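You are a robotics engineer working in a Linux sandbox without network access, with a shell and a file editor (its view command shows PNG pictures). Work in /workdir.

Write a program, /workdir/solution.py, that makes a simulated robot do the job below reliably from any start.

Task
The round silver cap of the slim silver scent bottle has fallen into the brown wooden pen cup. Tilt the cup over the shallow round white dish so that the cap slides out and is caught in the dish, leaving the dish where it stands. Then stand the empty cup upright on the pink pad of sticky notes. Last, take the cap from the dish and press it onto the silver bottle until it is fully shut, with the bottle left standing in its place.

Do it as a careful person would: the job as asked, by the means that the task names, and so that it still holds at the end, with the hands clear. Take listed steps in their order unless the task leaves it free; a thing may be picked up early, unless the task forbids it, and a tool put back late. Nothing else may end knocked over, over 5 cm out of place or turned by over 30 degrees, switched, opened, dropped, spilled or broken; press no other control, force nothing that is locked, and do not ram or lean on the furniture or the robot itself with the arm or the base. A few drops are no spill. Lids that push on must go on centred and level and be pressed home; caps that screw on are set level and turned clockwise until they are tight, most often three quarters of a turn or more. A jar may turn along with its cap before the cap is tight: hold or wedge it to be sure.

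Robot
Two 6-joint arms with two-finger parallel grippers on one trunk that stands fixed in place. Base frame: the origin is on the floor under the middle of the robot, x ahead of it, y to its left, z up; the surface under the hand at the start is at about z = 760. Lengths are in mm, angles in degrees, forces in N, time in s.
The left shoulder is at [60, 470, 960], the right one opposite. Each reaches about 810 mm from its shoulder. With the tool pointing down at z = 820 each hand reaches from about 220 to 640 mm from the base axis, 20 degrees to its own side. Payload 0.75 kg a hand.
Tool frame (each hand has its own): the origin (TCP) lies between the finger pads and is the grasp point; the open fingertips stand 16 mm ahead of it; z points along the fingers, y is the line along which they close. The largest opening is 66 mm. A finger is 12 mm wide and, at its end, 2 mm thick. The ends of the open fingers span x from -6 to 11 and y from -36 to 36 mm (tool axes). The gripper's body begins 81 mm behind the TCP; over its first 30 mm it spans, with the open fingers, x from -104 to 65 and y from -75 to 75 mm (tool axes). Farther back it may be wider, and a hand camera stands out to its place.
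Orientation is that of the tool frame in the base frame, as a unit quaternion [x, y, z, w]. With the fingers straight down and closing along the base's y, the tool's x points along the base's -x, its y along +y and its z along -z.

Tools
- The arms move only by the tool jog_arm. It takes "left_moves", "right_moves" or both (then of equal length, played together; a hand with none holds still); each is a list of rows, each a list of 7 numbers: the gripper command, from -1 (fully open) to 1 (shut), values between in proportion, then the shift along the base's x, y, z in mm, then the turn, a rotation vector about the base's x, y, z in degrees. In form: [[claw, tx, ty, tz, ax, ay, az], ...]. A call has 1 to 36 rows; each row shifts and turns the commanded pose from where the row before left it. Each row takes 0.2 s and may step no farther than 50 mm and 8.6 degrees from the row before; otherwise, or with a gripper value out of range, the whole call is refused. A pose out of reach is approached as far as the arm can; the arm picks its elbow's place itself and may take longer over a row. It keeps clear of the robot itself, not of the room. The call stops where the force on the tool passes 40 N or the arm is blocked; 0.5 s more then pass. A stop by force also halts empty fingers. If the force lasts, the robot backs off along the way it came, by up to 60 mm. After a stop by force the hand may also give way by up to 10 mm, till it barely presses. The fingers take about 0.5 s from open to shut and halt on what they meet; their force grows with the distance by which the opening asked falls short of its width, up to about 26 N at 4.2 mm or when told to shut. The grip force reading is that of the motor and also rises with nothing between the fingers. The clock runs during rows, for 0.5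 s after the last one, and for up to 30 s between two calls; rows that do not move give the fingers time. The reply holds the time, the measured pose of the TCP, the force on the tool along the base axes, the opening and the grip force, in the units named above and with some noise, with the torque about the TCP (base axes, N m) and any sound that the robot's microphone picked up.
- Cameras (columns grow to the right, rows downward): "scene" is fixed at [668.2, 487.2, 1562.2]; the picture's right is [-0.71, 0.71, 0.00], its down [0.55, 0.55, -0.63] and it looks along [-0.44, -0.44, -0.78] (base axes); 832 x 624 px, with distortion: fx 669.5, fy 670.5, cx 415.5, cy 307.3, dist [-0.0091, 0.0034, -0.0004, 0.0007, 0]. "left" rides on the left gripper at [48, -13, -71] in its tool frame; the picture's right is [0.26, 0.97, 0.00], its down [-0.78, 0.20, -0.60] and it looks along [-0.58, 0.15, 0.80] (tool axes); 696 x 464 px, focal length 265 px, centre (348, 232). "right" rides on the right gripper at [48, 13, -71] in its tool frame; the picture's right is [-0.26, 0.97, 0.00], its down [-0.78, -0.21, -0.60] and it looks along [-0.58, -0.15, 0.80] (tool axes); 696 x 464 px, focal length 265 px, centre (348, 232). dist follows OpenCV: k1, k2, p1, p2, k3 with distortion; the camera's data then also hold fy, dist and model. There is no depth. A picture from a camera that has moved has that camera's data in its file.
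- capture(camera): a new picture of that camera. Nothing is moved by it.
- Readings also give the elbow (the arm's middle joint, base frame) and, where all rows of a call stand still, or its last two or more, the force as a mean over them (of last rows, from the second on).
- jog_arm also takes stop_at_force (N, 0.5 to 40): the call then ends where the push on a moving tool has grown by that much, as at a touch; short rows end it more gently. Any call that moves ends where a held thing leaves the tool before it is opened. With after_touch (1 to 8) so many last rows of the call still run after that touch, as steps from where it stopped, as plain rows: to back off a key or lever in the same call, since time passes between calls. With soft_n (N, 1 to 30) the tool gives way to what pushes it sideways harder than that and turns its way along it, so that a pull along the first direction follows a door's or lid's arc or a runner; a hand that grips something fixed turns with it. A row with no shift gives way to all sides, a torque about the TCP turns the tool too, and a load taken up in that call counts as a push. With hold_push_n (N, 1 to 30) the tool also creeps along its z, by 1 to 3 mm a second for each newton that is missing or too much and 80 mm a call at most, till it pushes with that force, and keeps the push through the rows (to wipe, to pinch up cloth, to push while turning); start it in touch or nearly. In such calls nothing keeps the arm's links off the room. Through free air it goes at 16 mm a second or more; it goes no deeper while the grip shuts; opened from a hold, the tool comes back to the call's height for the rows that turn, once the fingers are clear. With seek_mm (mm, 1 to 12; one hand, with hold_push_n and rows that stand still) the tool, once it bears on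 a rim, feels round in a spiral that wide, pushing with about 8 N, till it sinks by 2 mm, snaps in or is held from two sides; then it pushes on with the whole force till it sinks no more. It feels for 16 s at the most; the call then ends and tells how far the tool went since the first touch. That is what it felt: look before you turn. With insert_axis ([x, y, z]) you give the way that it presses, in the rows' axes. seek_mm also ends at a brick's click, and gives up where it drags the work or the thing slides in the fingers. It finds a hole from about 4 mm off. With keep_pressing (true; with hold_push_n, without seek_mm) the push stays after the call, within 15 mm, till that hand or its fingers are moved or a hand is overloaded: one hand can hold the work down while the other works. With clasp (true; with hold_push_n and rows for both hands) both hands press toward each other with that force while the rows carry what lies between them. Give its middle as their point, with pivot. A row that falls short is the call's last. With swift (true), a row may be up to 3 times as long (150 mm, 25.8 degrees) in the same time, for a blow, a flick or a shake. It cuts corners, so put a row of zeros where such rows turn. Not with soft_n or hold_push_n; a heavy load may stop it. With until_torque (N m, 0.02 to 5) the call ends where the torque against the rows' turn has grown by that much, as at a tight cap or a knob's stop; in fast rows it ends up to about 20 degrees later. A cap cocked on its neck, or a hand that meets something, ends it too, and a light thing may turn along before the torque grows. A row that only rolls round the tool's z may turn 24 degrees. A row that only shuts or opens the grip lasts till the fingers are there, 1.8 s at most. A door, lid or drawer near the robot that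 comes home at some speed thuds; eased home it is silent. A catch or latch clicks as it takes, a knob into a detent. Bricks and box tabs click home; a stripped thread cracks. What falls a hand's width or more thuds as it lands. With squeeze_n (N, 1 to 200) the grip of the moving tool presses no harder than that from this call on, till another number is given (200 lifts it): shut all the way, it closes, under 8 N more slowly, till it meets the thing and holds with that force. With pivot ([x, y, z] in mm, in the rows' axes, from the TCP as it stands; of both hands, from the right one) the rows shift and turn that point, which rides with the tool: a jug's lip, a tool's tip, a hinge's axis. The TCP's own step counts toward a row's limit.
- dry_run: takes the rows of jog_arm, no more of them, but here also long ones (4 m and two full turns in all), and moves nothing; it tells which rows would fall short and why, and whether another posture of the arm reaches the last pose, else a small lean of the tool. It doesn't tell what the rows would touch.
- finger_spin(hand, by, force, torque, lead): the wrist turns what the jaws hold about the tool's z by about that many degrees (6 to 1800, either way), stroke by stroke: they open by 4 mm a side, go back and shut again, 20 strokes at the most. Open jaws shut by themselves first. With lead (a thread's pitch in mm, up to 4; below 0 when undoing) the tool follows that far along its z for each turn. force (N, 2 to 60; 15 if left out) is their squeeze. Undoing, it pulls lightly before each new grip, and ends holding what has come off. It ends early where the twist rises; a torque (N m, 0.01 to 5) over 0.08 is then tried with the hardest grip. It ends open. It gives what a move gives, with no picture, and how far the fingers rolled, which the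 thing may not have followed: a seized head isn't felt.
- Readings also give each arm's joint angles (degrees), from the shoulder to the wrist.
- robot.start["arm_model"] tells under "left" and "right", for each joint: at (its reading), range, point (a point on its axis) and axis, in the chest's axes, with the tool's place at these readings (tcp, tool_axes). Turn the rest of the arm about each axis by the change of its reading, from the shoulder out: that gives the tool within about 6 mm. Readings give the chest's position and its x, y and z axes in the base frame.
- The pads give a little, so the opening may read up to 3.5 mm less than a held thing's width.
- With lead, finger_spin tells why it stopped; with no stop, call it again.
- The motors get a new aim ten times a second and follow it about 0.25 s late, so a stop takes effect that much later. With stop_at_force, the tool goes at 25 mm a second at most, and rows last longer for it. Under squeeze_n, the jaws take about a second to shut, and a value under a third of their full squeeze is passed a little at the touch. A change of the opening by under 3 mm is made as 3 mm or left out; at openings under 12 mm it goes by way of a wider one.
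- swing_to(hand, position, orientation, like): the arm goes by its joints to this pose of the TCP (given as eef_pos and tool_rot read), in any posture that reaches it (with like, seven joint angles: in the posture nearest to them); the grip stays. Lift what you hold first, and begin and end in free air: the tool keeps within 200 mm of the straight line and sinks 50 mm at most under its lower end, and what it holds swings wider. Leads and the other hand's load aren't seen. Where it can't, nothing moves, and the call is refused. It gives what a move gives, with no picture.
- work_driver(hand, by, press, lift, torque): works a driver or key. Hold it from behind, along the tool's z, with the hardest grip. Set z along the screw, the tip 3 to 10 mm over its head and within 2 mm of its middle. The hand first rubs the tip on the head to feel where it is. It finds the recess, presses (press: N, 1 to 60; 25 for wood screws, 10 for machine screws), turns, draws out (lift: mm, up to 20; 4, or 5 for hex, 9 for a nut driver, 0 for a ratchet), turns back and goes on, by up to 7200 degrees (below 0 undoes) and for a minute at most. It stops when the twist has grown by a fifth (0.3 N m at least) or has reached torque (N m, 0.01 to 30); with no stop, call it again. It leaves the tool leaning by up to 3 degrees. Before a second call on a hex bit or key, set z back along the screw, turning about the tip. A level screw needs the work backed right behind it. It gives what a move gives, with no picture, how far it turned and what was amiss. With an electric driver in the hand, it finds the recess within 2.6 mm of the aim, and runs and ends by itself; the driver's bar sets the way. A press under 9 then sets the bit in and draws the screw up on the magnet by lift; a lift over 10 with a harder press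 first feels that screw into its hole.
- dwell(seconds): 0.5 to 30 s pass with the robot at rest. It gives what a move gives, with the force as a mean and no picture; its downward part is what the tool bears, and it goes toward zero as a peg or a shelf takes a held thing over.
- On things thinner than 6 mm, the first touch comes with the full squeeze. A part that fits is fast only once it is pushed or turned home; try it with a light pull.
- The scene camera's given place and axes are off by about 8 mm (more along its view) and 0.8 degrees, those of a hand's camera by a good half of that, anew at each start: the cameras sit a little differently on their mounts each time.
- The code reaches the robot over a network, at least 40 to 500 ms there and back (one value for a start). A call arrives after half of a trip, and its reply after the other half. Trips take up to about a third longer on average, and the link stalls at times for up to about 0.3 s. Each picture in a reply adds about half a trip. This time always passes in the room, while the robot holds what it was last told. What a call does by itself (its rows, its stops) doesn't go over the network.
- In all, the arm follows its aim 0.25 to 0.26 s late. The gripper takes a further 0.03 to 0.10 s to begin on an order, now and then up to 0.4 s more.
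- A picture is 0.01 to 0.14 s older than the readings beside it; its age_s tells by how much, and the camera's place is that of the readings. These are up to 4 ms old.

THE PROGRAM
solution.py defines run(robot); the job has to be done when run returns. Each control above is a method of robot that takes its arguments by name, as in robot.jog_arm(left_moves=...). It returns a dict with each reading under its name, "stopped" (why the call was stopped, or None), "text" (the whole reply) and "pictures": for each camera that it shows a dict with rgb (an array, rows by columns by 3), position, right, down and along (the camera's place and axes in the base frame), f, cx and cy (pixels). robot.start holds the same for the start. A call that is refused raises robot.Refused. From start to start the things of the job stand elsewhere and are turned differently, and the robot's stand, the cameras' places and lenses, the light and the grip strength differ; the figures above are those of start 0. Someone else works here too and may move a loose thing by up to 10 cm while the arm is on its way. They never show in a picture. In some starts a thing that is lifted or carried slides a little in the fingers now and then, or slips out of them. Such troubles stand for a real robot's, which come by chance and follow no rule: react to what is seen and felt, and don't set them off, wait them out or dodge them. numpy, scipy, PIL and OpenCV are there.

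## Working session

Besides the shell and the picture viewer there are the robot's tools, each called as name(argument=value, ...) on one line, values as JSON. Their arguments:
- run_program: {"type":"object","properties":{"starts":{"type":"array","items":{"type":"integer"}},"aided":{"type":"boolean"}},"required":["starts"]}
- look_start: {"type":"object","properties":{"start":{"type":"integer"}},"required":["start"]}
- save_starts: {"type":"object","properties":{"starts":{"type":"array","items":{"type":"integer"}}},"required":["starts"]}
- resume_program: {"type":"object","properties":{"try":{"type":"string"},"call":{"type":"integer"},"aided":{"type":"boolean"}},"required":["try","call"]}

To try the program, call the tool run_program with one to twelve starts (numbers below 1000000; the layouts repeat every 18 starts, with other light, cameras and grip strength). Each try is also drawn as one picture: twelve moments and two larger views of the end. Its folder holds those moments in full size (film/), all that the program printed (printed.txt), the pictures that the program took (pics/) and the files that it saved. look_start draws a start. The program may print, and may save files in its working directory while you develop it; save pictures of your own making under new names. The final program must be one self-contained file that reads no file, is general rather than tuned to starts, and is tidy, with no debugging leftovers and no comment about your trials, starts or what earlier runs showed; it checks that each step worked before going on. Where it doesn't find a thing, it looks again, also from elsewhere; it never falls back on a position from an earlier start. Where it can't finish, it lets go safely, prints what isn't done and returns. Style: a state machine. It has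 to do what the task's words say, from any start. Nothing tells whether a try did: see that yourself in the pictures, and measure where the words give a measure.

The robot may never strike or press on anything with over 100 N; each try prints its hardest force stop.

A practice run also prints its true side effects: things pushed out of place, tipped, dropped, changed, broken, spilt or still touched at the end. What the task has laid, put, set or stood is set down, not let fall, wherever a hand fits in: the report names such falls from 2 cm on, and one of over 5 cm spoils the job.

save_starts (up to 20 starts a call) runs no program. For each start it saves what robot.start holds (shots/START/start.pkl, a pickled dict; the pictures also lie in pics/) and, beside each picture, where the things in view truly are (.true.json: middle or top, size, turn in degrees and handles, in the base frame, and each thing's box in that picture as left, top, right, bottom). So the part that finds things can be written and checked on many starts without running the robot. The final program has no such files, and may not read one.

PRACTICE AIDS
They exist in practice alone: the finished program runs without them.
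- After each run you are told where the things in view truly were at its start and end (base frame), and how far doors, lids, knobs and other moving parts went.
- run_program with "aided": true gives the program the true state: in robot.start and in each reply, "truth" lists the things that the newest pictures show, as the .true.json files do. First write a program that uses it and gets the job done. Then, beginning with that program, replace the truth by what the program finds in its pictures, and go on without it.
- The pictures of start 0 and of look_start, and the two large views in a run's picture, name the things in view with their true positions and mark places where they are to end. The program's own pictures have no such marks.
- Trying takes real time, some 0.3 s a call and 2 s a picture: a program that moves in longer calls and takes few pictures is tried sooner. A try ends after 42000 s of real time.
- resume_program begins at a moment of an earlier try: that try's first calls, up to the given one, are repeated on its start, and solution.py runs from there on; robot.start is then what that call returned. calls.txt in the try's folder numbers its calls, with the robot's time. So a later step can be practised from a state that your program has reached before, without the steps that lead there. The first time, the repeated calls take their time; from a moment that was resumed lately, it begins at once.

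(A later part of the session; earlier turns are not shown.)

View /workdir/tmp/m.png

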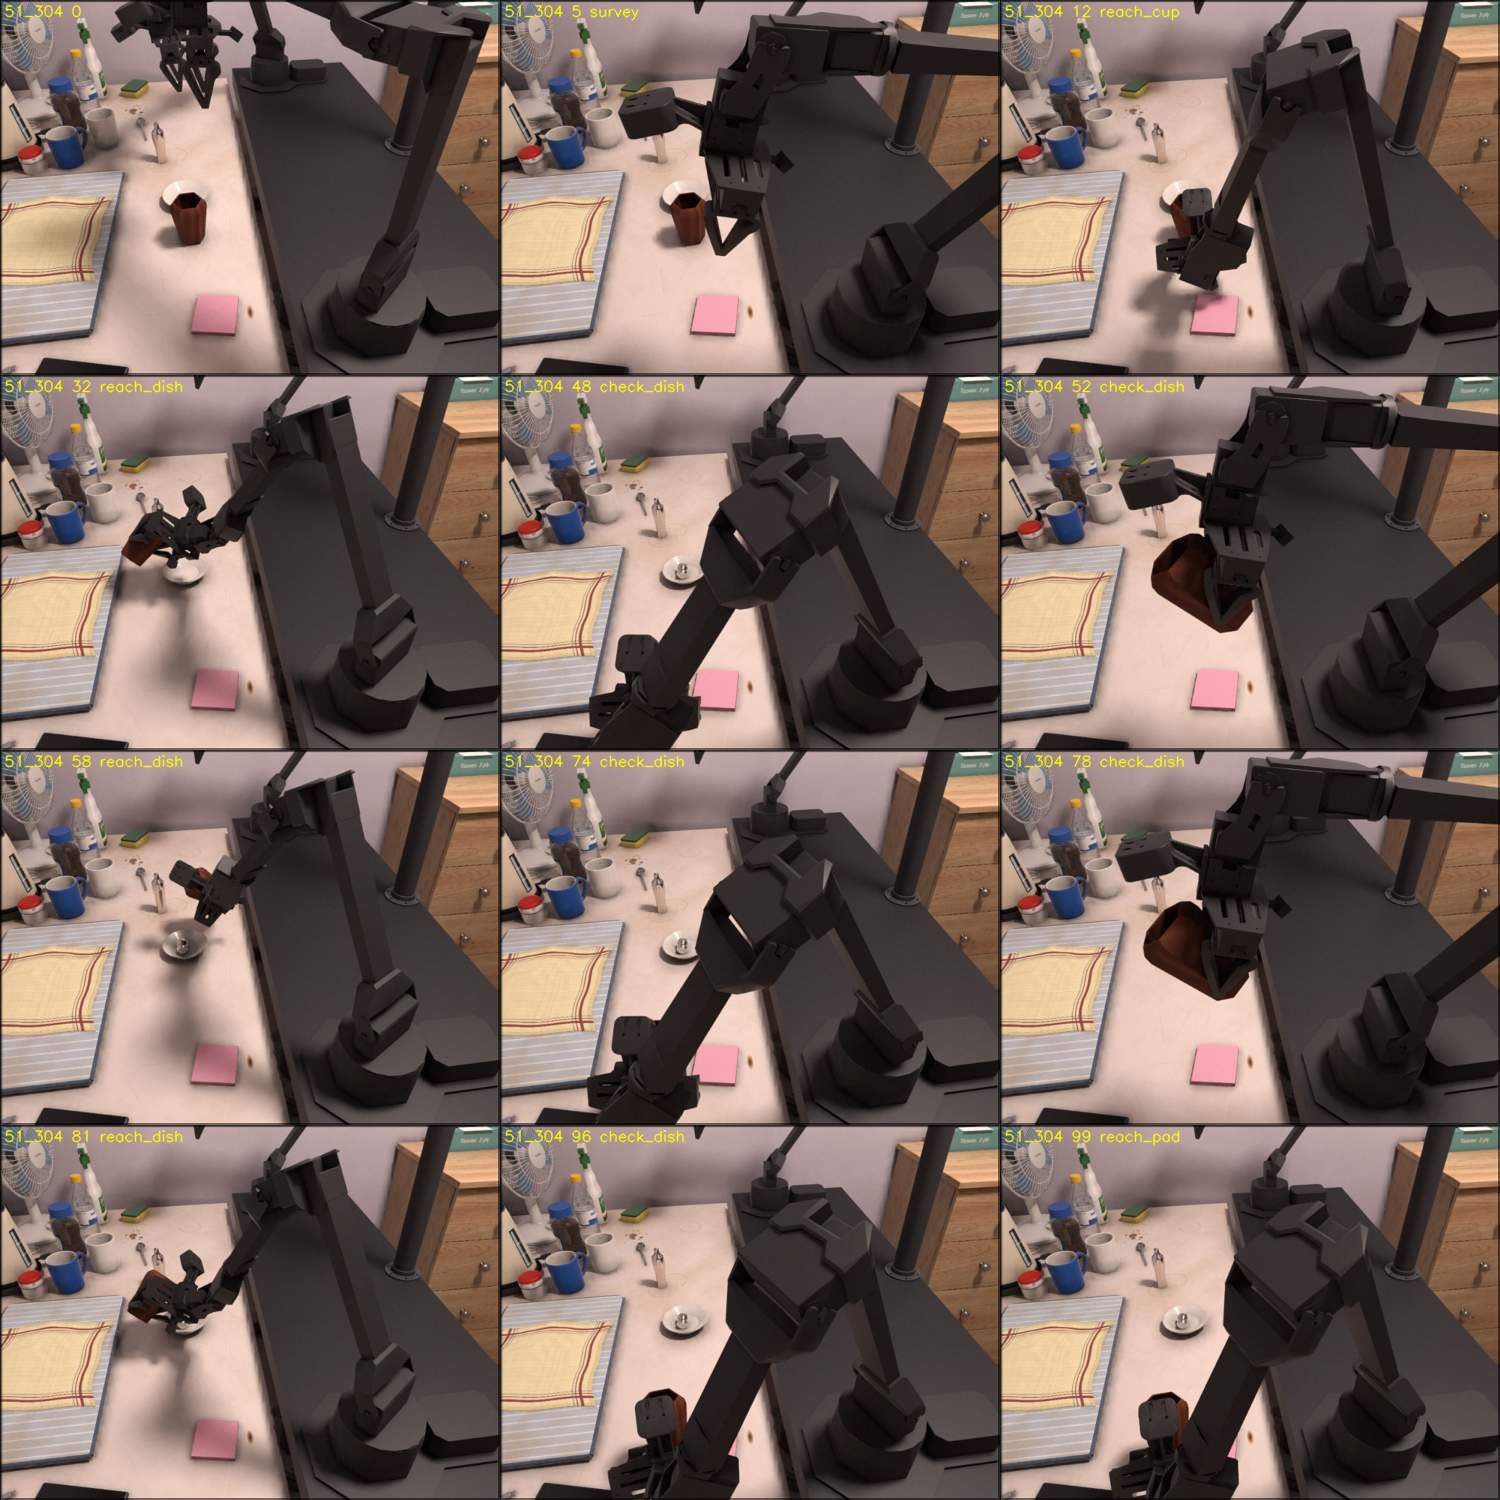

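```bash
cd /workdir; ls; wc -l src/*; cat src/j_job.py
```

```text
dev
old
pics
runs
shots
solution.py
src
start0
tmp
   101 src/a_base.py
   156 src/b_shapes.py
   215 src/c_vision.py
   304 src/d_arm.py
   104 src/e_room.py
   355 src/f_plans.py
   267 src/g_find.py
    96 src/h_table.py
    66 src/i_gauge.py
   637 src/j_job.py
  2301 total


# ---------------------------------------------------------------- the job

PARKED = np.array([0.0, -35.0, 120.0, 0.0, 80.0, 0.0])
POURED = "tilting the cap out of the cup into the dish"
STOOD = "standing the cup on the pad"
SHUT = "pressing the cap home on the bottle"


class Job:
    """The state machine. Each state is a method that checks its own result and gives the next state.
    A state that raises Setback is followed by recover, which goes on from what is not yet done.
    failures counts each arm's setbacks since something was last picked up."""
    MOST_SETBACKS, MOST_VISITS = 14, 12
    AIM_SHIFTS = ((0, 0), (1.3, 0), (-1.3, 0), (0, 0), (0.5, 1.2), (0.5, -1.2), (2.8, 0), (-2.8, 0))

    def __init__(self, robot):
        self.rig = Rig(robot)
        self.layout = Layout(self.rig)
        self.arm = self.rig.arms[0]
        self.done, self.cap_is_out = set(), False
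        self.plan = self.gauge = self.cap = self.cup_home = self.first_view = self.handy = None
        self.aim_shifts = itertools.cycle(self.AIM_SHIFTS)
        self.sights, self.rests_tried = [], np.zeros(len(CAP_RESTS))
        self.visits, self.failures, self.firm_presses = collections.Counter(), collections.Counter(), 0

    def run(self):
        state = self.begin
        while state:
            name = state.__name__
            self.visits[name] += 1
            note("state", name)
            try:
                if self.visits[name] > (self.MOST_SETBACKS if name in ("recover", "survey") else self.MOST_VISITS):
                    print(f"Giving up: {name} has been tried too often.")
                    break
                state = state()
            except Setback as setback:
                print(f"Setback in {name}: {setback}.")
                self.failures[self.arm] += 1
                state = self.recover
        self.let_go()
        for step in (POURED, STOOD, SHUT):
            print("Done:" if step in self.done else "Not done:", step)

    # -- moving about

    def room(self):
        return self.layout.room_for(self.arm)

    def travel(self, arm, goal):
        steepest = 180 if self.cap_is_out or self.failures[self.arm] > 4 else 75
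        path = route(arm, self.layout.room_for(arm), arm.joints, goal, max(arm.opening, 20), arm.load, steepest)
        if path is None:
            raise Setback(f"the {arm.name} arm has no free way")
        arm.run(path)

    def park(self, arm):
        if np.abs(arm.joints - PARKED).max() > 7:
            self.travel(arm, PARKED)

    def set_off(self, plan, otherwise="there is no way to do it"):
        """Takes up a plan and goes to where it begins, with the other arm out of the way."""
        if not plan:
            raise Setback(otherwise)
        note("plan", plan)
        self.plan, self.arm = plan, self.arm if self.arm.load else plan.arm
        self.park(self.rig.other(plan.arm))
        self.travel(plan.arm, plan.path[0])

    def either_arm(self, planner, room=None):
        """The better of the two arms' plans. The arm that is out already is favoured, unless it keeps failing."""
        def merit(plan):
            return plan.merit + 4 * (plan.arm is self.arm) - 25 * max(0, self.failures[plan.arm] - 1)

        plans = [planner(arm, room or self.layout.room()) for arm in self.rig.arms]
        return max(filter(None, plans), key=merit, default=None)

    def anything_moved(self):
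        return bool(self.layout.recheck(self.layout.scene()))

    def take_hold(self, shape, held):
        arm = self.arm
        arm.grip(0)
        if not 1.2 * shape.radius < arm.opening < 2.4 * shape.radius:
            raise Setback(f"the fingers missed the {NAMES[shape]}")
        arm.load = Load(shape, held)
        self.failures.clear()
        self.layout.places.pop(shape, None)

    def pick_up(self, shape, held, lift):
        arm = self.arm
        self.take_hold(shape, held)
        arm.move(shifted(arm.tool, UP * lift), 8)
        follow_load(arm, arm.look())

    def set_down(self, support, place, target, opening):
        """Lowers the load until it touches, and lets go of it.
        target gives the tool's pose for a place of the support."""
        arm, best = self.arm, 0.0
        for rise, doubt in ((22, 17), (10, 10), (-4, 3)):
            view = arm.look()
            follow_load(arm, view)
            if support:
                view.hide(carry(arm.tool, arm.load.points), 4)
                seen = track(view, support, place, doubt, 2)
                note(NAMES[support], seen)
                telling = seen.share > 0.5 or seen.share > 0.15 and seen.fit > best + 0.2
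                if seen.fit > GOOD_FIT[support] - 0.12 * (support is DISH) and telling:
                    place, best = seen.frame, seen.fit
                elif not best and seen.share > 0.3:
                    raise self.layout.miss(support)
            if rise > 0:
                arm.move(shifted(target(place), UP * rise), 5, within=2)
            else:
                arm.lower(shifted(target(place), UP * rise))
        note("down", arm.held[:3, 3] - place[:3, 3], arm.reading("force"))
        thing, arm.load = arm.held, None
        arm.grip(opening)
        return thing, place

    # -- looking round

    def begin(self):
        for arm in self.rig.arms:
            arm.calibrate()
            arm.run(blend(arm.joints, PARKED, 4))
        return self.survey

    def survey(self):
        """Looks for the things that are unknown or in doubt: in the scene, and then with a free hand."""
        layout = self.layout
        view = layout.scene()
        self.first_view, self.handy = self.first_view or view, None
        layout.recheck(view)
        wanted = [CUP, DISH, PAD, CAPPED if CAPPED in layout.places else BOTTLE]
        missing = [shape for shape in wanted if (shape not in layout.places or shape in layout.doubted)
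                   and not (self.arm.load and self.arm.load.shape is shape) and not layout.find(view, shape)]
        layout.doubted.clear()
        if CUP in missing and not self.arm.load and self.cup_stuck_in_hand():
            missing.remove(CUP)
        places = [layout[shape][:3, 3] for shape in missing if shape in layout.places]
        for place in [*places, *block((470, 470), (-80, 360), (TABLE, TABLE), 220)]:
            look = missing and self.either_arm(lambda arm, room: not arm.load and lookout(arm, room, place))
            if look:
                self.set_off(look)
                view = look.arm.look()
                missing = [shape for shape in missing if not layout.find(view, shape)]
        return self.next_step()

    def cup_stuck_in_hand(self):
        """Takes hold of the cup again if it has stuck between open fingers, and gives whether it has."""
        for arm in self.rig.arms:
            view = arm.look().with_nothing_hidden()
            seen = best_hold(view, CUP, arm.tool, swung_cup_seeds(view, arm.tool))
            if seen and seen.sure:
                self.arm = arm
                self.take_hold(CUP, inverse(arm.tool) @ seen.frame)
                return True
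        return False

    def next_step(self):
        """The state that is due. A cup that has swung its mouth round to the palm,
        or keeps causing setbacks, is first put down and taken anew."""
        load, places = self.arm.load, self.layout.places
        if CUP in places and PAD in places:
            if places[CUP][2, 2] < 0.9 or size((places[CUP] - places[PAD])[:2, 3]) > 25:
                self.done.discard(STOOD)
        if load and load.shape is CUP:
            if self.failures[self.arm] > 3:
                return self.lower_load
            if load.frame[0, 2] > -0.45 or self.failures[self.arm] == 3:
                return self.put_cup_down
            return self.reach_pad if self.cap_is_out else self.reach_dish
        if load:
            return self.reach_bottle if STOOD in self.done else self.lay_cap
        if not self.cap_is_out or STOOD not in self.done:
            return self.reach_cup
        if SHUT in self.done:
            return self.finish
        return self.reach_top if CAPPED in places else self.find_cap

    # -- the cup

    def cup_plan(self, cup):
        """The best grasp of the cup. An arm that can both pour and stand it is preferred;
        else the arms share the work."""
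        layout = self.layout
        rest = layout.room(without=CUP)

        def planner(arm, room):
            grasp = best_of(cup_grasps(arm, room, cup))
            if not grasp:
                return None
            load = Load(CUP, inverse(grasp.end) @ cup)
            steps = [(cup_pour, layout[DISH]), (cup_stand, pad_top(layout[PAD]))][self.cap_is_out:]
            moves = [step(arm, rest, load, place) for step, place in steps]
            grasp.leads_on = bool(moves[0])
            if grasp.leads_on:
                grasp.lead_into(moves[0])
            for (step, place), move, cost in zip(steps, moves, (1000, 100)):
                farther = shifted(place, unit((place[:3, 3] - arm.shoulder) * [1, 1, 0]) * 25)
                grasp.merit += move.merit - 25 * (not step(arm, rest, load, farther)) if move else -cost
            return grasp

        return self.either_arm(planner, Room({**layout.places, CUP: cup}, rest.back))

    def reach_cup(self):
        self.set_off(self.cup_plan(self.layout[CUP]), "no arm can take the cup")
        self.arm.grip(66)
        return self.reach_cup if self.anything_moved() else self.take_cup

    def take_cup(self):
        arm, cup = self.arm, self.layout[CUP]
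        held = inverse(self.plan.end) @ cup
        for step, doubt in ((1, 19), (2, 4), (3, 3), (3, 2)):
            seen = track(arm.look(), CUP, cup, doubt, 2.5)
            note("cup", seen, difference(cup, seen.frame))
            if seen.fit < GOOD_FIT[CUP]:
                raise self.layout.miss(CUP)
            cup = seen.frame
            self.layout.measured(CUP, cup)
            arm.move(cup_approach(cup @ inverse(held), cup[:3, 2])[step], 8, within=2)
        self.cup_home = cup[:3, 3]
        self.done.discard(STOOD)
        self.pick_up(CUP, held, 20)
        lean = turn_vector(align(arm.held[:3, 2], UP))
        if size(lean) > 60:
            arm.move(shifted(turned(arm.tool, turn(lean - 50 * unit(lean)), arm.tool[:3, 3]), UP * 30), 8)
        return self.next_step()

    def reach_dish(self):
        plan = cup_pour(self.arm, self.room(), self.arm.load, self.layout[DISH])
        if not plan:
            return self.put_cup_down
        return self.pour if self.bring_cup(plan) else self.next_step()

    def pour(self):
        arm, path = self.arm, self.plan.path
        for tilt, posture in zip(POURING_TILTS[1:], path[1:]):
            arm.run(blend(arm.joints, posture, 2 if tilt <= 90 else 0.35))
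            if tilt == 90:
                arm.settle(arm.forward(posture), 3)
            note("tilt", tilt)
        back = [raised(arm, posture, 25) for posture in path[::-1]]
        arm.run([step for a, b in zip([arm.joints, *back], back) for step in blend(a, b)])
        follow_load(arm, arm.look())
        return self.check_dish

    def check_dish(self):
        layout = self.layout
        plan = cup_stand(self.arm, self.room(), self.arm.load, pad_top(layout[PAD]))
        for posture in [plan.path[0], PARKED] if plan else [PARKED]:
            self.travel(self.arm, posture)
            view = layout.scene()
            if view.agreement(DISH, layout[DISH])[1] > 0.9:
                break
        layout.recheck(view)
        if self.dish_glitters(view):
            self.done.add(POURED)
        self.cap_is_out = POURED in self.done or self.visits["pour"] >= 3
        return self.next_step()

    def dish_glitters(self, view):
        dish = track(view, DISH, self.layout[DISH], 5, 0.7).frame
        glitter = glitter_spot(view, dish, dish[:3, 3], 36)[1]
        note("glitter", glitter)
        return glitter > CAP_GLITTER

    def reach_pad(self):
        plan = cup_stand(self.arm, self.room(), self.arm.load, pad_top(self.layout[PAD]))
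        if not plan:
            return self.put_cup_down
        return self.stand_cup if self.bring_cup(plan) else self.next_step()

    def bring_cup(self, plan):
        """Goes to where a plan for the held cup begins. Gives whether the plan still holds there."""
        arm, load = self.arm, self.arm.load
        self.set_off(plan)
        follow_load(arm, arm.look())
        return not arm.load.differs(load) and not self.anything_moved()

    def leave_cup(self, cup):
        """Draws the open fingers out sideways, since the cup is too wide for them higher up."""
        arm = self.arm
        self.layout.places[CUP] = settled(cup)
        away = cup_approach(arm.tool, cup[:3, 2])[:3]
        reached = [frame for frame in away if arm.trace(straight(arm.tool, frame), arm.joints, -4)]
        arm.move((reached or away)[0], 8)

    def stand_cup(self):
        arm, plan, layout = self.arm, self.plan, self.layout
        cup, pad = self.set_down(PAD, layout[PAD],
                                 lambda pad: stood(arm.load, pad_top(pad), plan.heading, plan.lean), 66)
        self.leave_cup(cup)
        view = arm.look()
        cup = track(view, CUP, pose(cup[:3, 3], align(cup[:3, 2], pad[:3, 2]) @ cup[:3, :3]), 9, 3)
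        if cup.fit < GOOD_FIT[CUP]:
            raise layout.miss(CUP)
        view.hide(carry(cup.frame, CUP.hull), 3)
        under = shifted(pad, UP * (cup.frame - pad_top(pad))[2, 3])
        seen = track(view, PAD, under, 10, 2)
        if seen.fit > GOOD_FIT[PAD] and seen.share > 0.15:
            under = seen.frame
        place = carry(inverse(pad_top(under)), cup.frame[:3, 3])
        note("stood", cup, seen, place, angle_between(cup.frame[:3, 2], pad[:3, 2]))
        layout.places[CUP] = pose(carry(pad_top(layout[PAD]), place * [1, 1, 0]), standing(cup.frame)[:3, :3])
        if np.abs(place[:2]).max() < 14 and angle_between(cup.frame[:3, 2], pad[:3, 2]) < 8:
            self.done.add(STOOD)
        return self.next_step()

    def put_cup_down(self):
        """Sets the cup on a free spot, if possible on one from which an arm can take it on.
        A cup that has turned too far in the fingers to be stood is laid on its side."""
        arm, plans = self.arm, []
        for leans, spot in itertools.product((STANDING_LEANS, [LYING_LEAN]), free_spots(self.room(), self.cup_home)):
            if plans and (plans[-1].leads_on or plans[0].lean not in leans):
                break
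            plan = cup_stand(arm, self.room(), arm.load, spot, leans)
            onward = plan and self.cup_plan(settled(plan.end @ arm.load.frame))
            if onward:
                plan.leads_on, plan.taker, plan.merit = onward.leads_on, onward.arm, plan.merit + onward.merit
                plans.append(plan)
        plan = best_of(plans)
        if not plan:
            raise Setback("there is no room to put the cup down")
        if not self.bring_cup(plan):
            return self.put_cup_down
        cup, _ = self.set_down(None, plan.foot, lambda foot: stood(arm.load, foot, plan.heading, plan.lean), 66)
        self.leave_cup(cup)
        self.failures.clear()
        if plan.taker is not arm:
            self.failures[arm] = 5
            self.layout.correct(-self.layout.error / 2)
        return self.recover if plan.lean == LYING_LEAN else self.next_step()

    # -- the cap

    def look_for_cap(self, place, most):
        """Looks down on a place, and again from other sides if the cap is not seen well.
        Gives whether the cap lies there, and notes how."""
        layout, best, cap = self.layout, 1.0, None
        for _ in range(most):
            look = self.either_arm(lambda arm, room: overlook(arm, room, np.r_[place[:2], TABLE], self.sights))
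            if not look:
                break
            self.set_off(look)
            self.sights.append(look.sight)
            view, dish = self.arm.look(), layout[DISH]
            if size(place[:2] - dish[:2, 3]) < 10:
                dish = self.measure_dish(view)
                place = dish[:3, 3]
            spot, glitter = glitter_spot(view, dish, place, 42)
            seen = glitter > CAP_GLITTER - 0.1 and search_cap(view, dish, spot)
            note("cap", glitter, seen, seen and seen.merit)
            if seen and seen.merit > best:
                best, cap = seen.merit, inverse(dish) @ seen.frame
                if seen.merit > 1.3 and seen.share > 0.98:
                    break
        if cap is None:
            return False
        level = pose(layout[DISH][:3, 3])
        self.cap, self.sights = resting(level @ cap, level), []
        return True

    def measure_dish(self, view):
        seen = track(view, DISH, self.layout[DISH], 15, 2)
        note("dish", seen)
        if seen.fit < GOOD_FIT[DISH] - 0.12:
            raise self.layout.miss(DISH)
        dish = pose(seen.frame[:3, 3], align(UP, seen.frame[:3, 2]))
        self.layout.measured(DISH, dish)
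        return dish

    def find_cap(self):
        if self.look_for_cap(self.layout[DISH][:3, 3], 3):
            self.done.add(POURED)
            return self.reach_cap
        return self.search_table

    def search_table(self):
        self.park(self.arm)
        view = self.layout.scene()
        if self.dish_glitters(view):
            raise Setback("the cap is not made out in the dish")
        if any(self.look_for_cap(place, 2) for place in self.layout.strays(view, self.first_view)):
            return self.reach_cap
        if POURED in self.done:
            raise Setback("the cap is nowhere to be seen")
        self.cap_is_out = False
        return self.next_step()

    def reach_cap(self):
        """Goes for a grasp that leads on to the bottle, or else for one from which the cap can be laid better."""
        cap, dish, bottle = self.cap, self.layout[DISH], self.layout[BOTTLE]
        plan = self.either_arm(lambda arm, room: cap_plan(arm, room, cap, cap_holds(arm, room, bottle)))
        if not plan:
            handy = self.handy_rests()
            plan = self.either_arm(lambda arm, room: cap_turning(arm, room, cap, dish, handy))
        self.set_off(plan, "no hand can take the cap as it lies")
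        self.arm.grip(plan.opening)
        return self.take_cap

    def take_cap(self):
        arm, cap = self.arm, self.cap
        held = inverse(self.plan.end) @ cap
        for step, doubt in ((1, 10), (2, 3), (3, 2), (4, 2)):
            view = arm.look()
            seen = track(view, CAP, cap, doubt, 3, kind=GlitteringSighting)
            note("cap", seen, seen.merit)
            if step == 1:
                seen = self.second_opinion(view, seen)
                if angle_between(seen.frame[:3, 2], cap[:3, 2]) > 22 and seen.merit > 1.1:
                    turning = align(cap[:3, 2], seen.frame[:3, 2])
                    self.cap = resting(turned(cap, turning, carry(cap, CAP.middle)), self.layout[DISH])
                    return self.reach_cap
            if seen.merit < 0.8:
                raise Setback("the cap is not where it was")
            cap = pose(seen.frame[:3, 3], align(cap[:3, 2], seen.frame[:3, 2]) @ cap[:3, :3])
            arm.move(cap_approach(cap @ inverse(held))[step], 6, within=1.5 if step > 1 else 3)
        self.pick_up(CAP, held, 35)
        return self.next_step() if POURED in self.done else self.lay_cap

    def second_opinion(self, view, seen):
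        """Searches afresh, from this second side, which way the cap points."""
        expected = carry(self.cap, CAP.middle)
        spot = view.at_height(view.pixels(carry(seen.frame, CAP.middle)), expected[2])
        other = search_cap(view, shifted(self.layout[DISH], spot - expected), spot)
        note("other", other, other and other.merit)
        return other if other and other.merit > seen.merit + 0.12 else seen

    def handy_rests(self):
        """The merits of the ways in which the cap can rest; those that were tried already count for less."""
        layout = self.layout
        if self.handy is None and BOTTLE in layout.places:
            self.handy = handiness(self.rig.arms, layout.room(), layout[DISH], layout[BOTTLE])
        return (0 if self.handy is None else self.handy) - 20 * self.rests_tried

    def lay_cap(self):
        arm, dish = self.arm, self.layout[DISH]
        plan = cap_laying(arm, self.layout.room(), arm.load, dish, self.handy_rests())
        if not plan:
            return self.lower_load
        self.set_off(plan)
        self.rests_tried += [axis @ CAP_RESTS[plan.rest] > 0.9 for axis in CAP_RESTS]
        self.set_down(DISH, dish, lambda dish: laid(arm.load, dish, plan.end[:3, :3], plan.axis), 36)
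        arm.move(cap_approach(arm.tool)[0], 8)
        return self.next_step()

    # -- the bottle

    def reach_bottle(self):
        arm, load, bottle = self.arm, self.arm.load, self.layout[BOTTLE]
        plan = cap_fitting(arm, self.layout.room(), load, bottle)
        if not plan:
            return self.lay_cap
        self.set_off(plan)
        self.gauge = Gauge(arm, bottle, plan.heading)
        if not self.gauge.measure(19):
            arm.move(shifted(arm.tool, UP * 15 - arm.tool[:3, 2] * 25), 8)
            if not self.gauge.measure(33):
                raise self.layout.miss(BOTTLE)
            self.layout.places[BOTTLE] = pose((*carry(self.gauge.bottle, UP * NECK)[:2], TABLE))
            return self.reach_bottle
        return self.reach_bottle if arm.load.differs(load) else self.post_watcher

    def post_watcher(self):
        arm, watcher, bottle = self.arm, self.rig.other(self.arm), self.layout[BOTTLE]
        room = self.layout.room([ball for posture in self.plan.path[::2] for ball in arm.balls(posture)])
        post = watch_post(watcher, room, bottle, self.plan.heading + 8 * arm.sign)
        note("plan", post)
        if post:
            with contextlib.suppress(Setback):
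                self.travel(watcher, post.path[0])
                watcher.grip(66)
                self.gauge.post(watcher)
        return self.bring_cap_over

    def bring_cap_over(self):
        arm, gauge = self.arm, self.gauge
        arm.move(cap_descent(arm, arm.load, gauge.bottle, gauge.heading)[1], 8, within=4)
        return self.hook_cap if gauge.measure(5) and gauge.within_reach() else self.reach_bottle

    def hook_cap(self):
        """Comes down in small steps, and stops before a rim that lands on the neck bears on it."""
        arm, gauge = self.arm, self.gauge
        shift = about_z(gauge.heading) @ [*next(self.aim_shifts), 0]
        for height in (28, 18):
            arm.move(shifted(gauge.target(height), shift), 6)
        arm.brace(gauge.target(-8))
        looks, behind, gain = [13, 8], 0.0, 0.0
        for _ in range(90):
            if looks and gauge.foot[2] < looks[0]:
                looks = [height for height in looks if height < gauge.foot[2]]
                gauge.measure(2)
            height = gauge.foot[2]
            if height < -5.5 or behind > (4.5 if gain < 0.5 else 6.5):
                break
            here, below = (gauge.target(each)[:3, 3] + shift for each in (height, height - 1.5))
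            note("trail", about_z(-gauge.heading)[:2] @ (arm.tool[:3, 3] - here), height, behind)
            arm.creep(below - here + (0.4 if height > 3 else 0.2) * (here - arm.tool[:3, 3]),
                      0.3 * (height > 8) * difference(arm.tool, gauge.target(height))[1])
            gain = height - gauge.foot[2]
            behind = max(0.0, 0.9 * behind + (1.5 - gain) * np.interp(height, [2.5, 4, 8, 10], [1, 0.45, 0.45, 0]))
        follow_load(arm, arm.look())
        note("hooked", gauge.foot, shift)
        return self.level_cap if gauge.foot[2] < -4 else self.lift_cap_off

    def lift_cap_off(self):
        arm, gauge = self.arm, self.gauge
        arm.move(shifted(arm.tool, arm.held[:3, 2] * 22), 5, within=7)
        gauge.measure(3)
        return self.hook_cap if gauge.watcher and gauge.within_reach() else self.reach_bottle

    def level_cap(self):
        """Turns the hooked cap upright about the neck inside it, and lets it drop on."""
        arm, hooked, pivot = self.arm, self.arm.tool, carry(self.arm.held, UP * 3)
        lean = turn_vector(align(arm.held[:3, 2], self.gauge.bottle[:3, 2]))
        for share in (0.25, 0.5, 0.75, 1.0):
            target = shifted(turned(hooked, turn(share * lean), pivot), -UP * 3 * share)
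            arm.move(target, 4)
            arm.settle(shifted(target, UP * min(0.0, (arm.tool - target)[2, 3])), 2.5)
            note("level", self.gauge.foot)
            if self.gauge.foot[2] > -2.5:
                return self.lift_cap_off
        self.gauge.measure(3)
        if self.gauge.foot[2] > -5.5:
            return self.lift_cap_off
        arm.load = None
        self.layout.places[CAPPED] = self.layout.places.pop(BOTTLE)
        arm.grip(45)
        arm.move(cap_approach(arm.tool)[0], 8)
        self.park(self.rig.other(arm))
        return self.reach_top

    def reach_top(self):
        self.set_off(self.either_arm(lambda arm, room: cap_press(arm, room, self.layout[CAPPED])),
                     "no hand can press on the cap")
        self.arm.grip(0)
        return self.press_cap

    def press_cap(self):
        """Presses with the fingertips until the cap is heard to snap, and keeps them from pushing sideways."""
        arm, bottle, axes = self.arm, self.layout[CAPPED], self.plan.end[:3, :3]
        for height, doubt in ((22, 17), (12, 4), (6, 2)):
            view = arm.look()
            seen = track(view, CAPPED, bottle, doubt, 2, pivot=UP * CAPPED.height)
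            note("capped", seen)
            if seen.fit < 0.7 and track(view, BOTTLE, bottle, doubt, 2, pivot=UP * NECK).fit > seen.fit + 0.15:
                self.layout.places[BOTTLE] = self.layout.places.pop(CAPPED)
                raise Setback("the cap is not on the bottle")
            if seen.fit < GOOD_FIT[CAPPED]:
                raise self.layout.miss(CAPPED)
            bottle = seen.frame
            arm.move(over_cap(bottle, axes, height), 5, within=2)
        touch = over_cap(bottle, axes, 0)[:3, 3]
        for _ in range(50):
            arm.creep((touch - arm.tool[:3, 3]) * [0.5, 0.5, 0] - UP * 2)
            note("push", arm.tool[:3, 3] - touch, arm.reading("force"))
            force = arm.reading("force")
            if force[2] > 33 or size(force) > 37 or self.rig.heard("snap") or arm.tool[2, 3] < touch[2] - 12:
                break
        self.firm_presses += force[2] > 28 and arm.tool[2, 3] < touch[2] + 5
        for _ in range(30):
            arm.creep((touch - arm.tool[:3, 3]) * [0.5, 0.5, 0] + UP * 4)
            note("lift", arm.tool[:3, 3] - touch, arm.reading("force"))
            if arm.tool[2, 3] > touch[2] + 4:
                break
        arm.move(over_cap(bottle, axes, 40), 8)
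        if not self.rig.heard("snap") and self.firm_presses < 2:
            return self.press_cap
        self.done.add(SHUT)
        return self.finish

    def finish(self):
        for arm in self.rig.arms:
            self.park(arm)
        self.layout.recheck(self.layout.scene())
        state = self.next_step()
        return None if state == self.finish else state

    # -- when something goes wrong

    def back_off(self, arm):
        """Frees a hand from whatever it is at."""
        if arm.load and arm.opening < arm.load.shape.radius:
            arm.load = None
        if arm.tool[2, 3] > TABLE + 200:
            return
        if arm.load:
            away = arm.held[:3, 2] if arm.held[2, 2] > 0.8 else UP
            arm.move(shifted(arm.tool, away * 30), 8)
        else:
            arm.grip(min(66, arm.opening + 14))
            arm.move(shifted(arm.tool, UP * 10 - arm.tool[:3, 2] * 60), 8)

    def recover(self):
        for arm in (self.arm, self.rig.other(self.arm)):
            with contextlib.suppress(Setback):
                self.back_off(arm)
        for arm in (self.rig.other(self.arm), self.arm):
            with contextlib.suppress(Setback):
                self.park(arm)
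        return self.survey

    def lower_load(self):
        """Lowers the load until it touches, however it sits in the fingers, and opens the hand."""
        arm = self.arm
        if arm.load.shape is CAP:
            place = self.layout[DISH][:3, 3] + UP * 8
        else:
            place = free_spots(self.room(), self.cup_home)[0][:3, 3]
        self.set_off(overlook(arm, self.room(), place + UP * 40, rolls=[0]), "there is no room to put it down")
        points = carry(arm.tool, arm.load.points)
        down = shifted(arm.tool, place - np.r_[points[:, :2].mean(0), points[:, 2].min()])
        arm.move(shifted(down, UP * 30), 8)
        arm.lower(shifted(down, -UP * (5 if arm.load.shape is CAP else 15)))
        shape, thing, arm.load = arm.load.shape, arm.held, None
        arm.grip(min(66, arm.opening + 14))
        if shape is CUP:
            self.leave_cup(thing)
        return self.recover

    def let_go(self):
        """Puts down whatever is still held, and takes both hands out of the way."""
        self.failures[self.arm] += 5
        for careful in (True, True, False, False):
            if self.arm.load:
                state = self.put_cup_down if self.arm.load.shape is CUP else self.lay_cap
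                with contextlib.suppress(Setback):
                    (state if careful else self.lower_load)()
        self.recover()


def run(robot):
    Job(robot).run()
```

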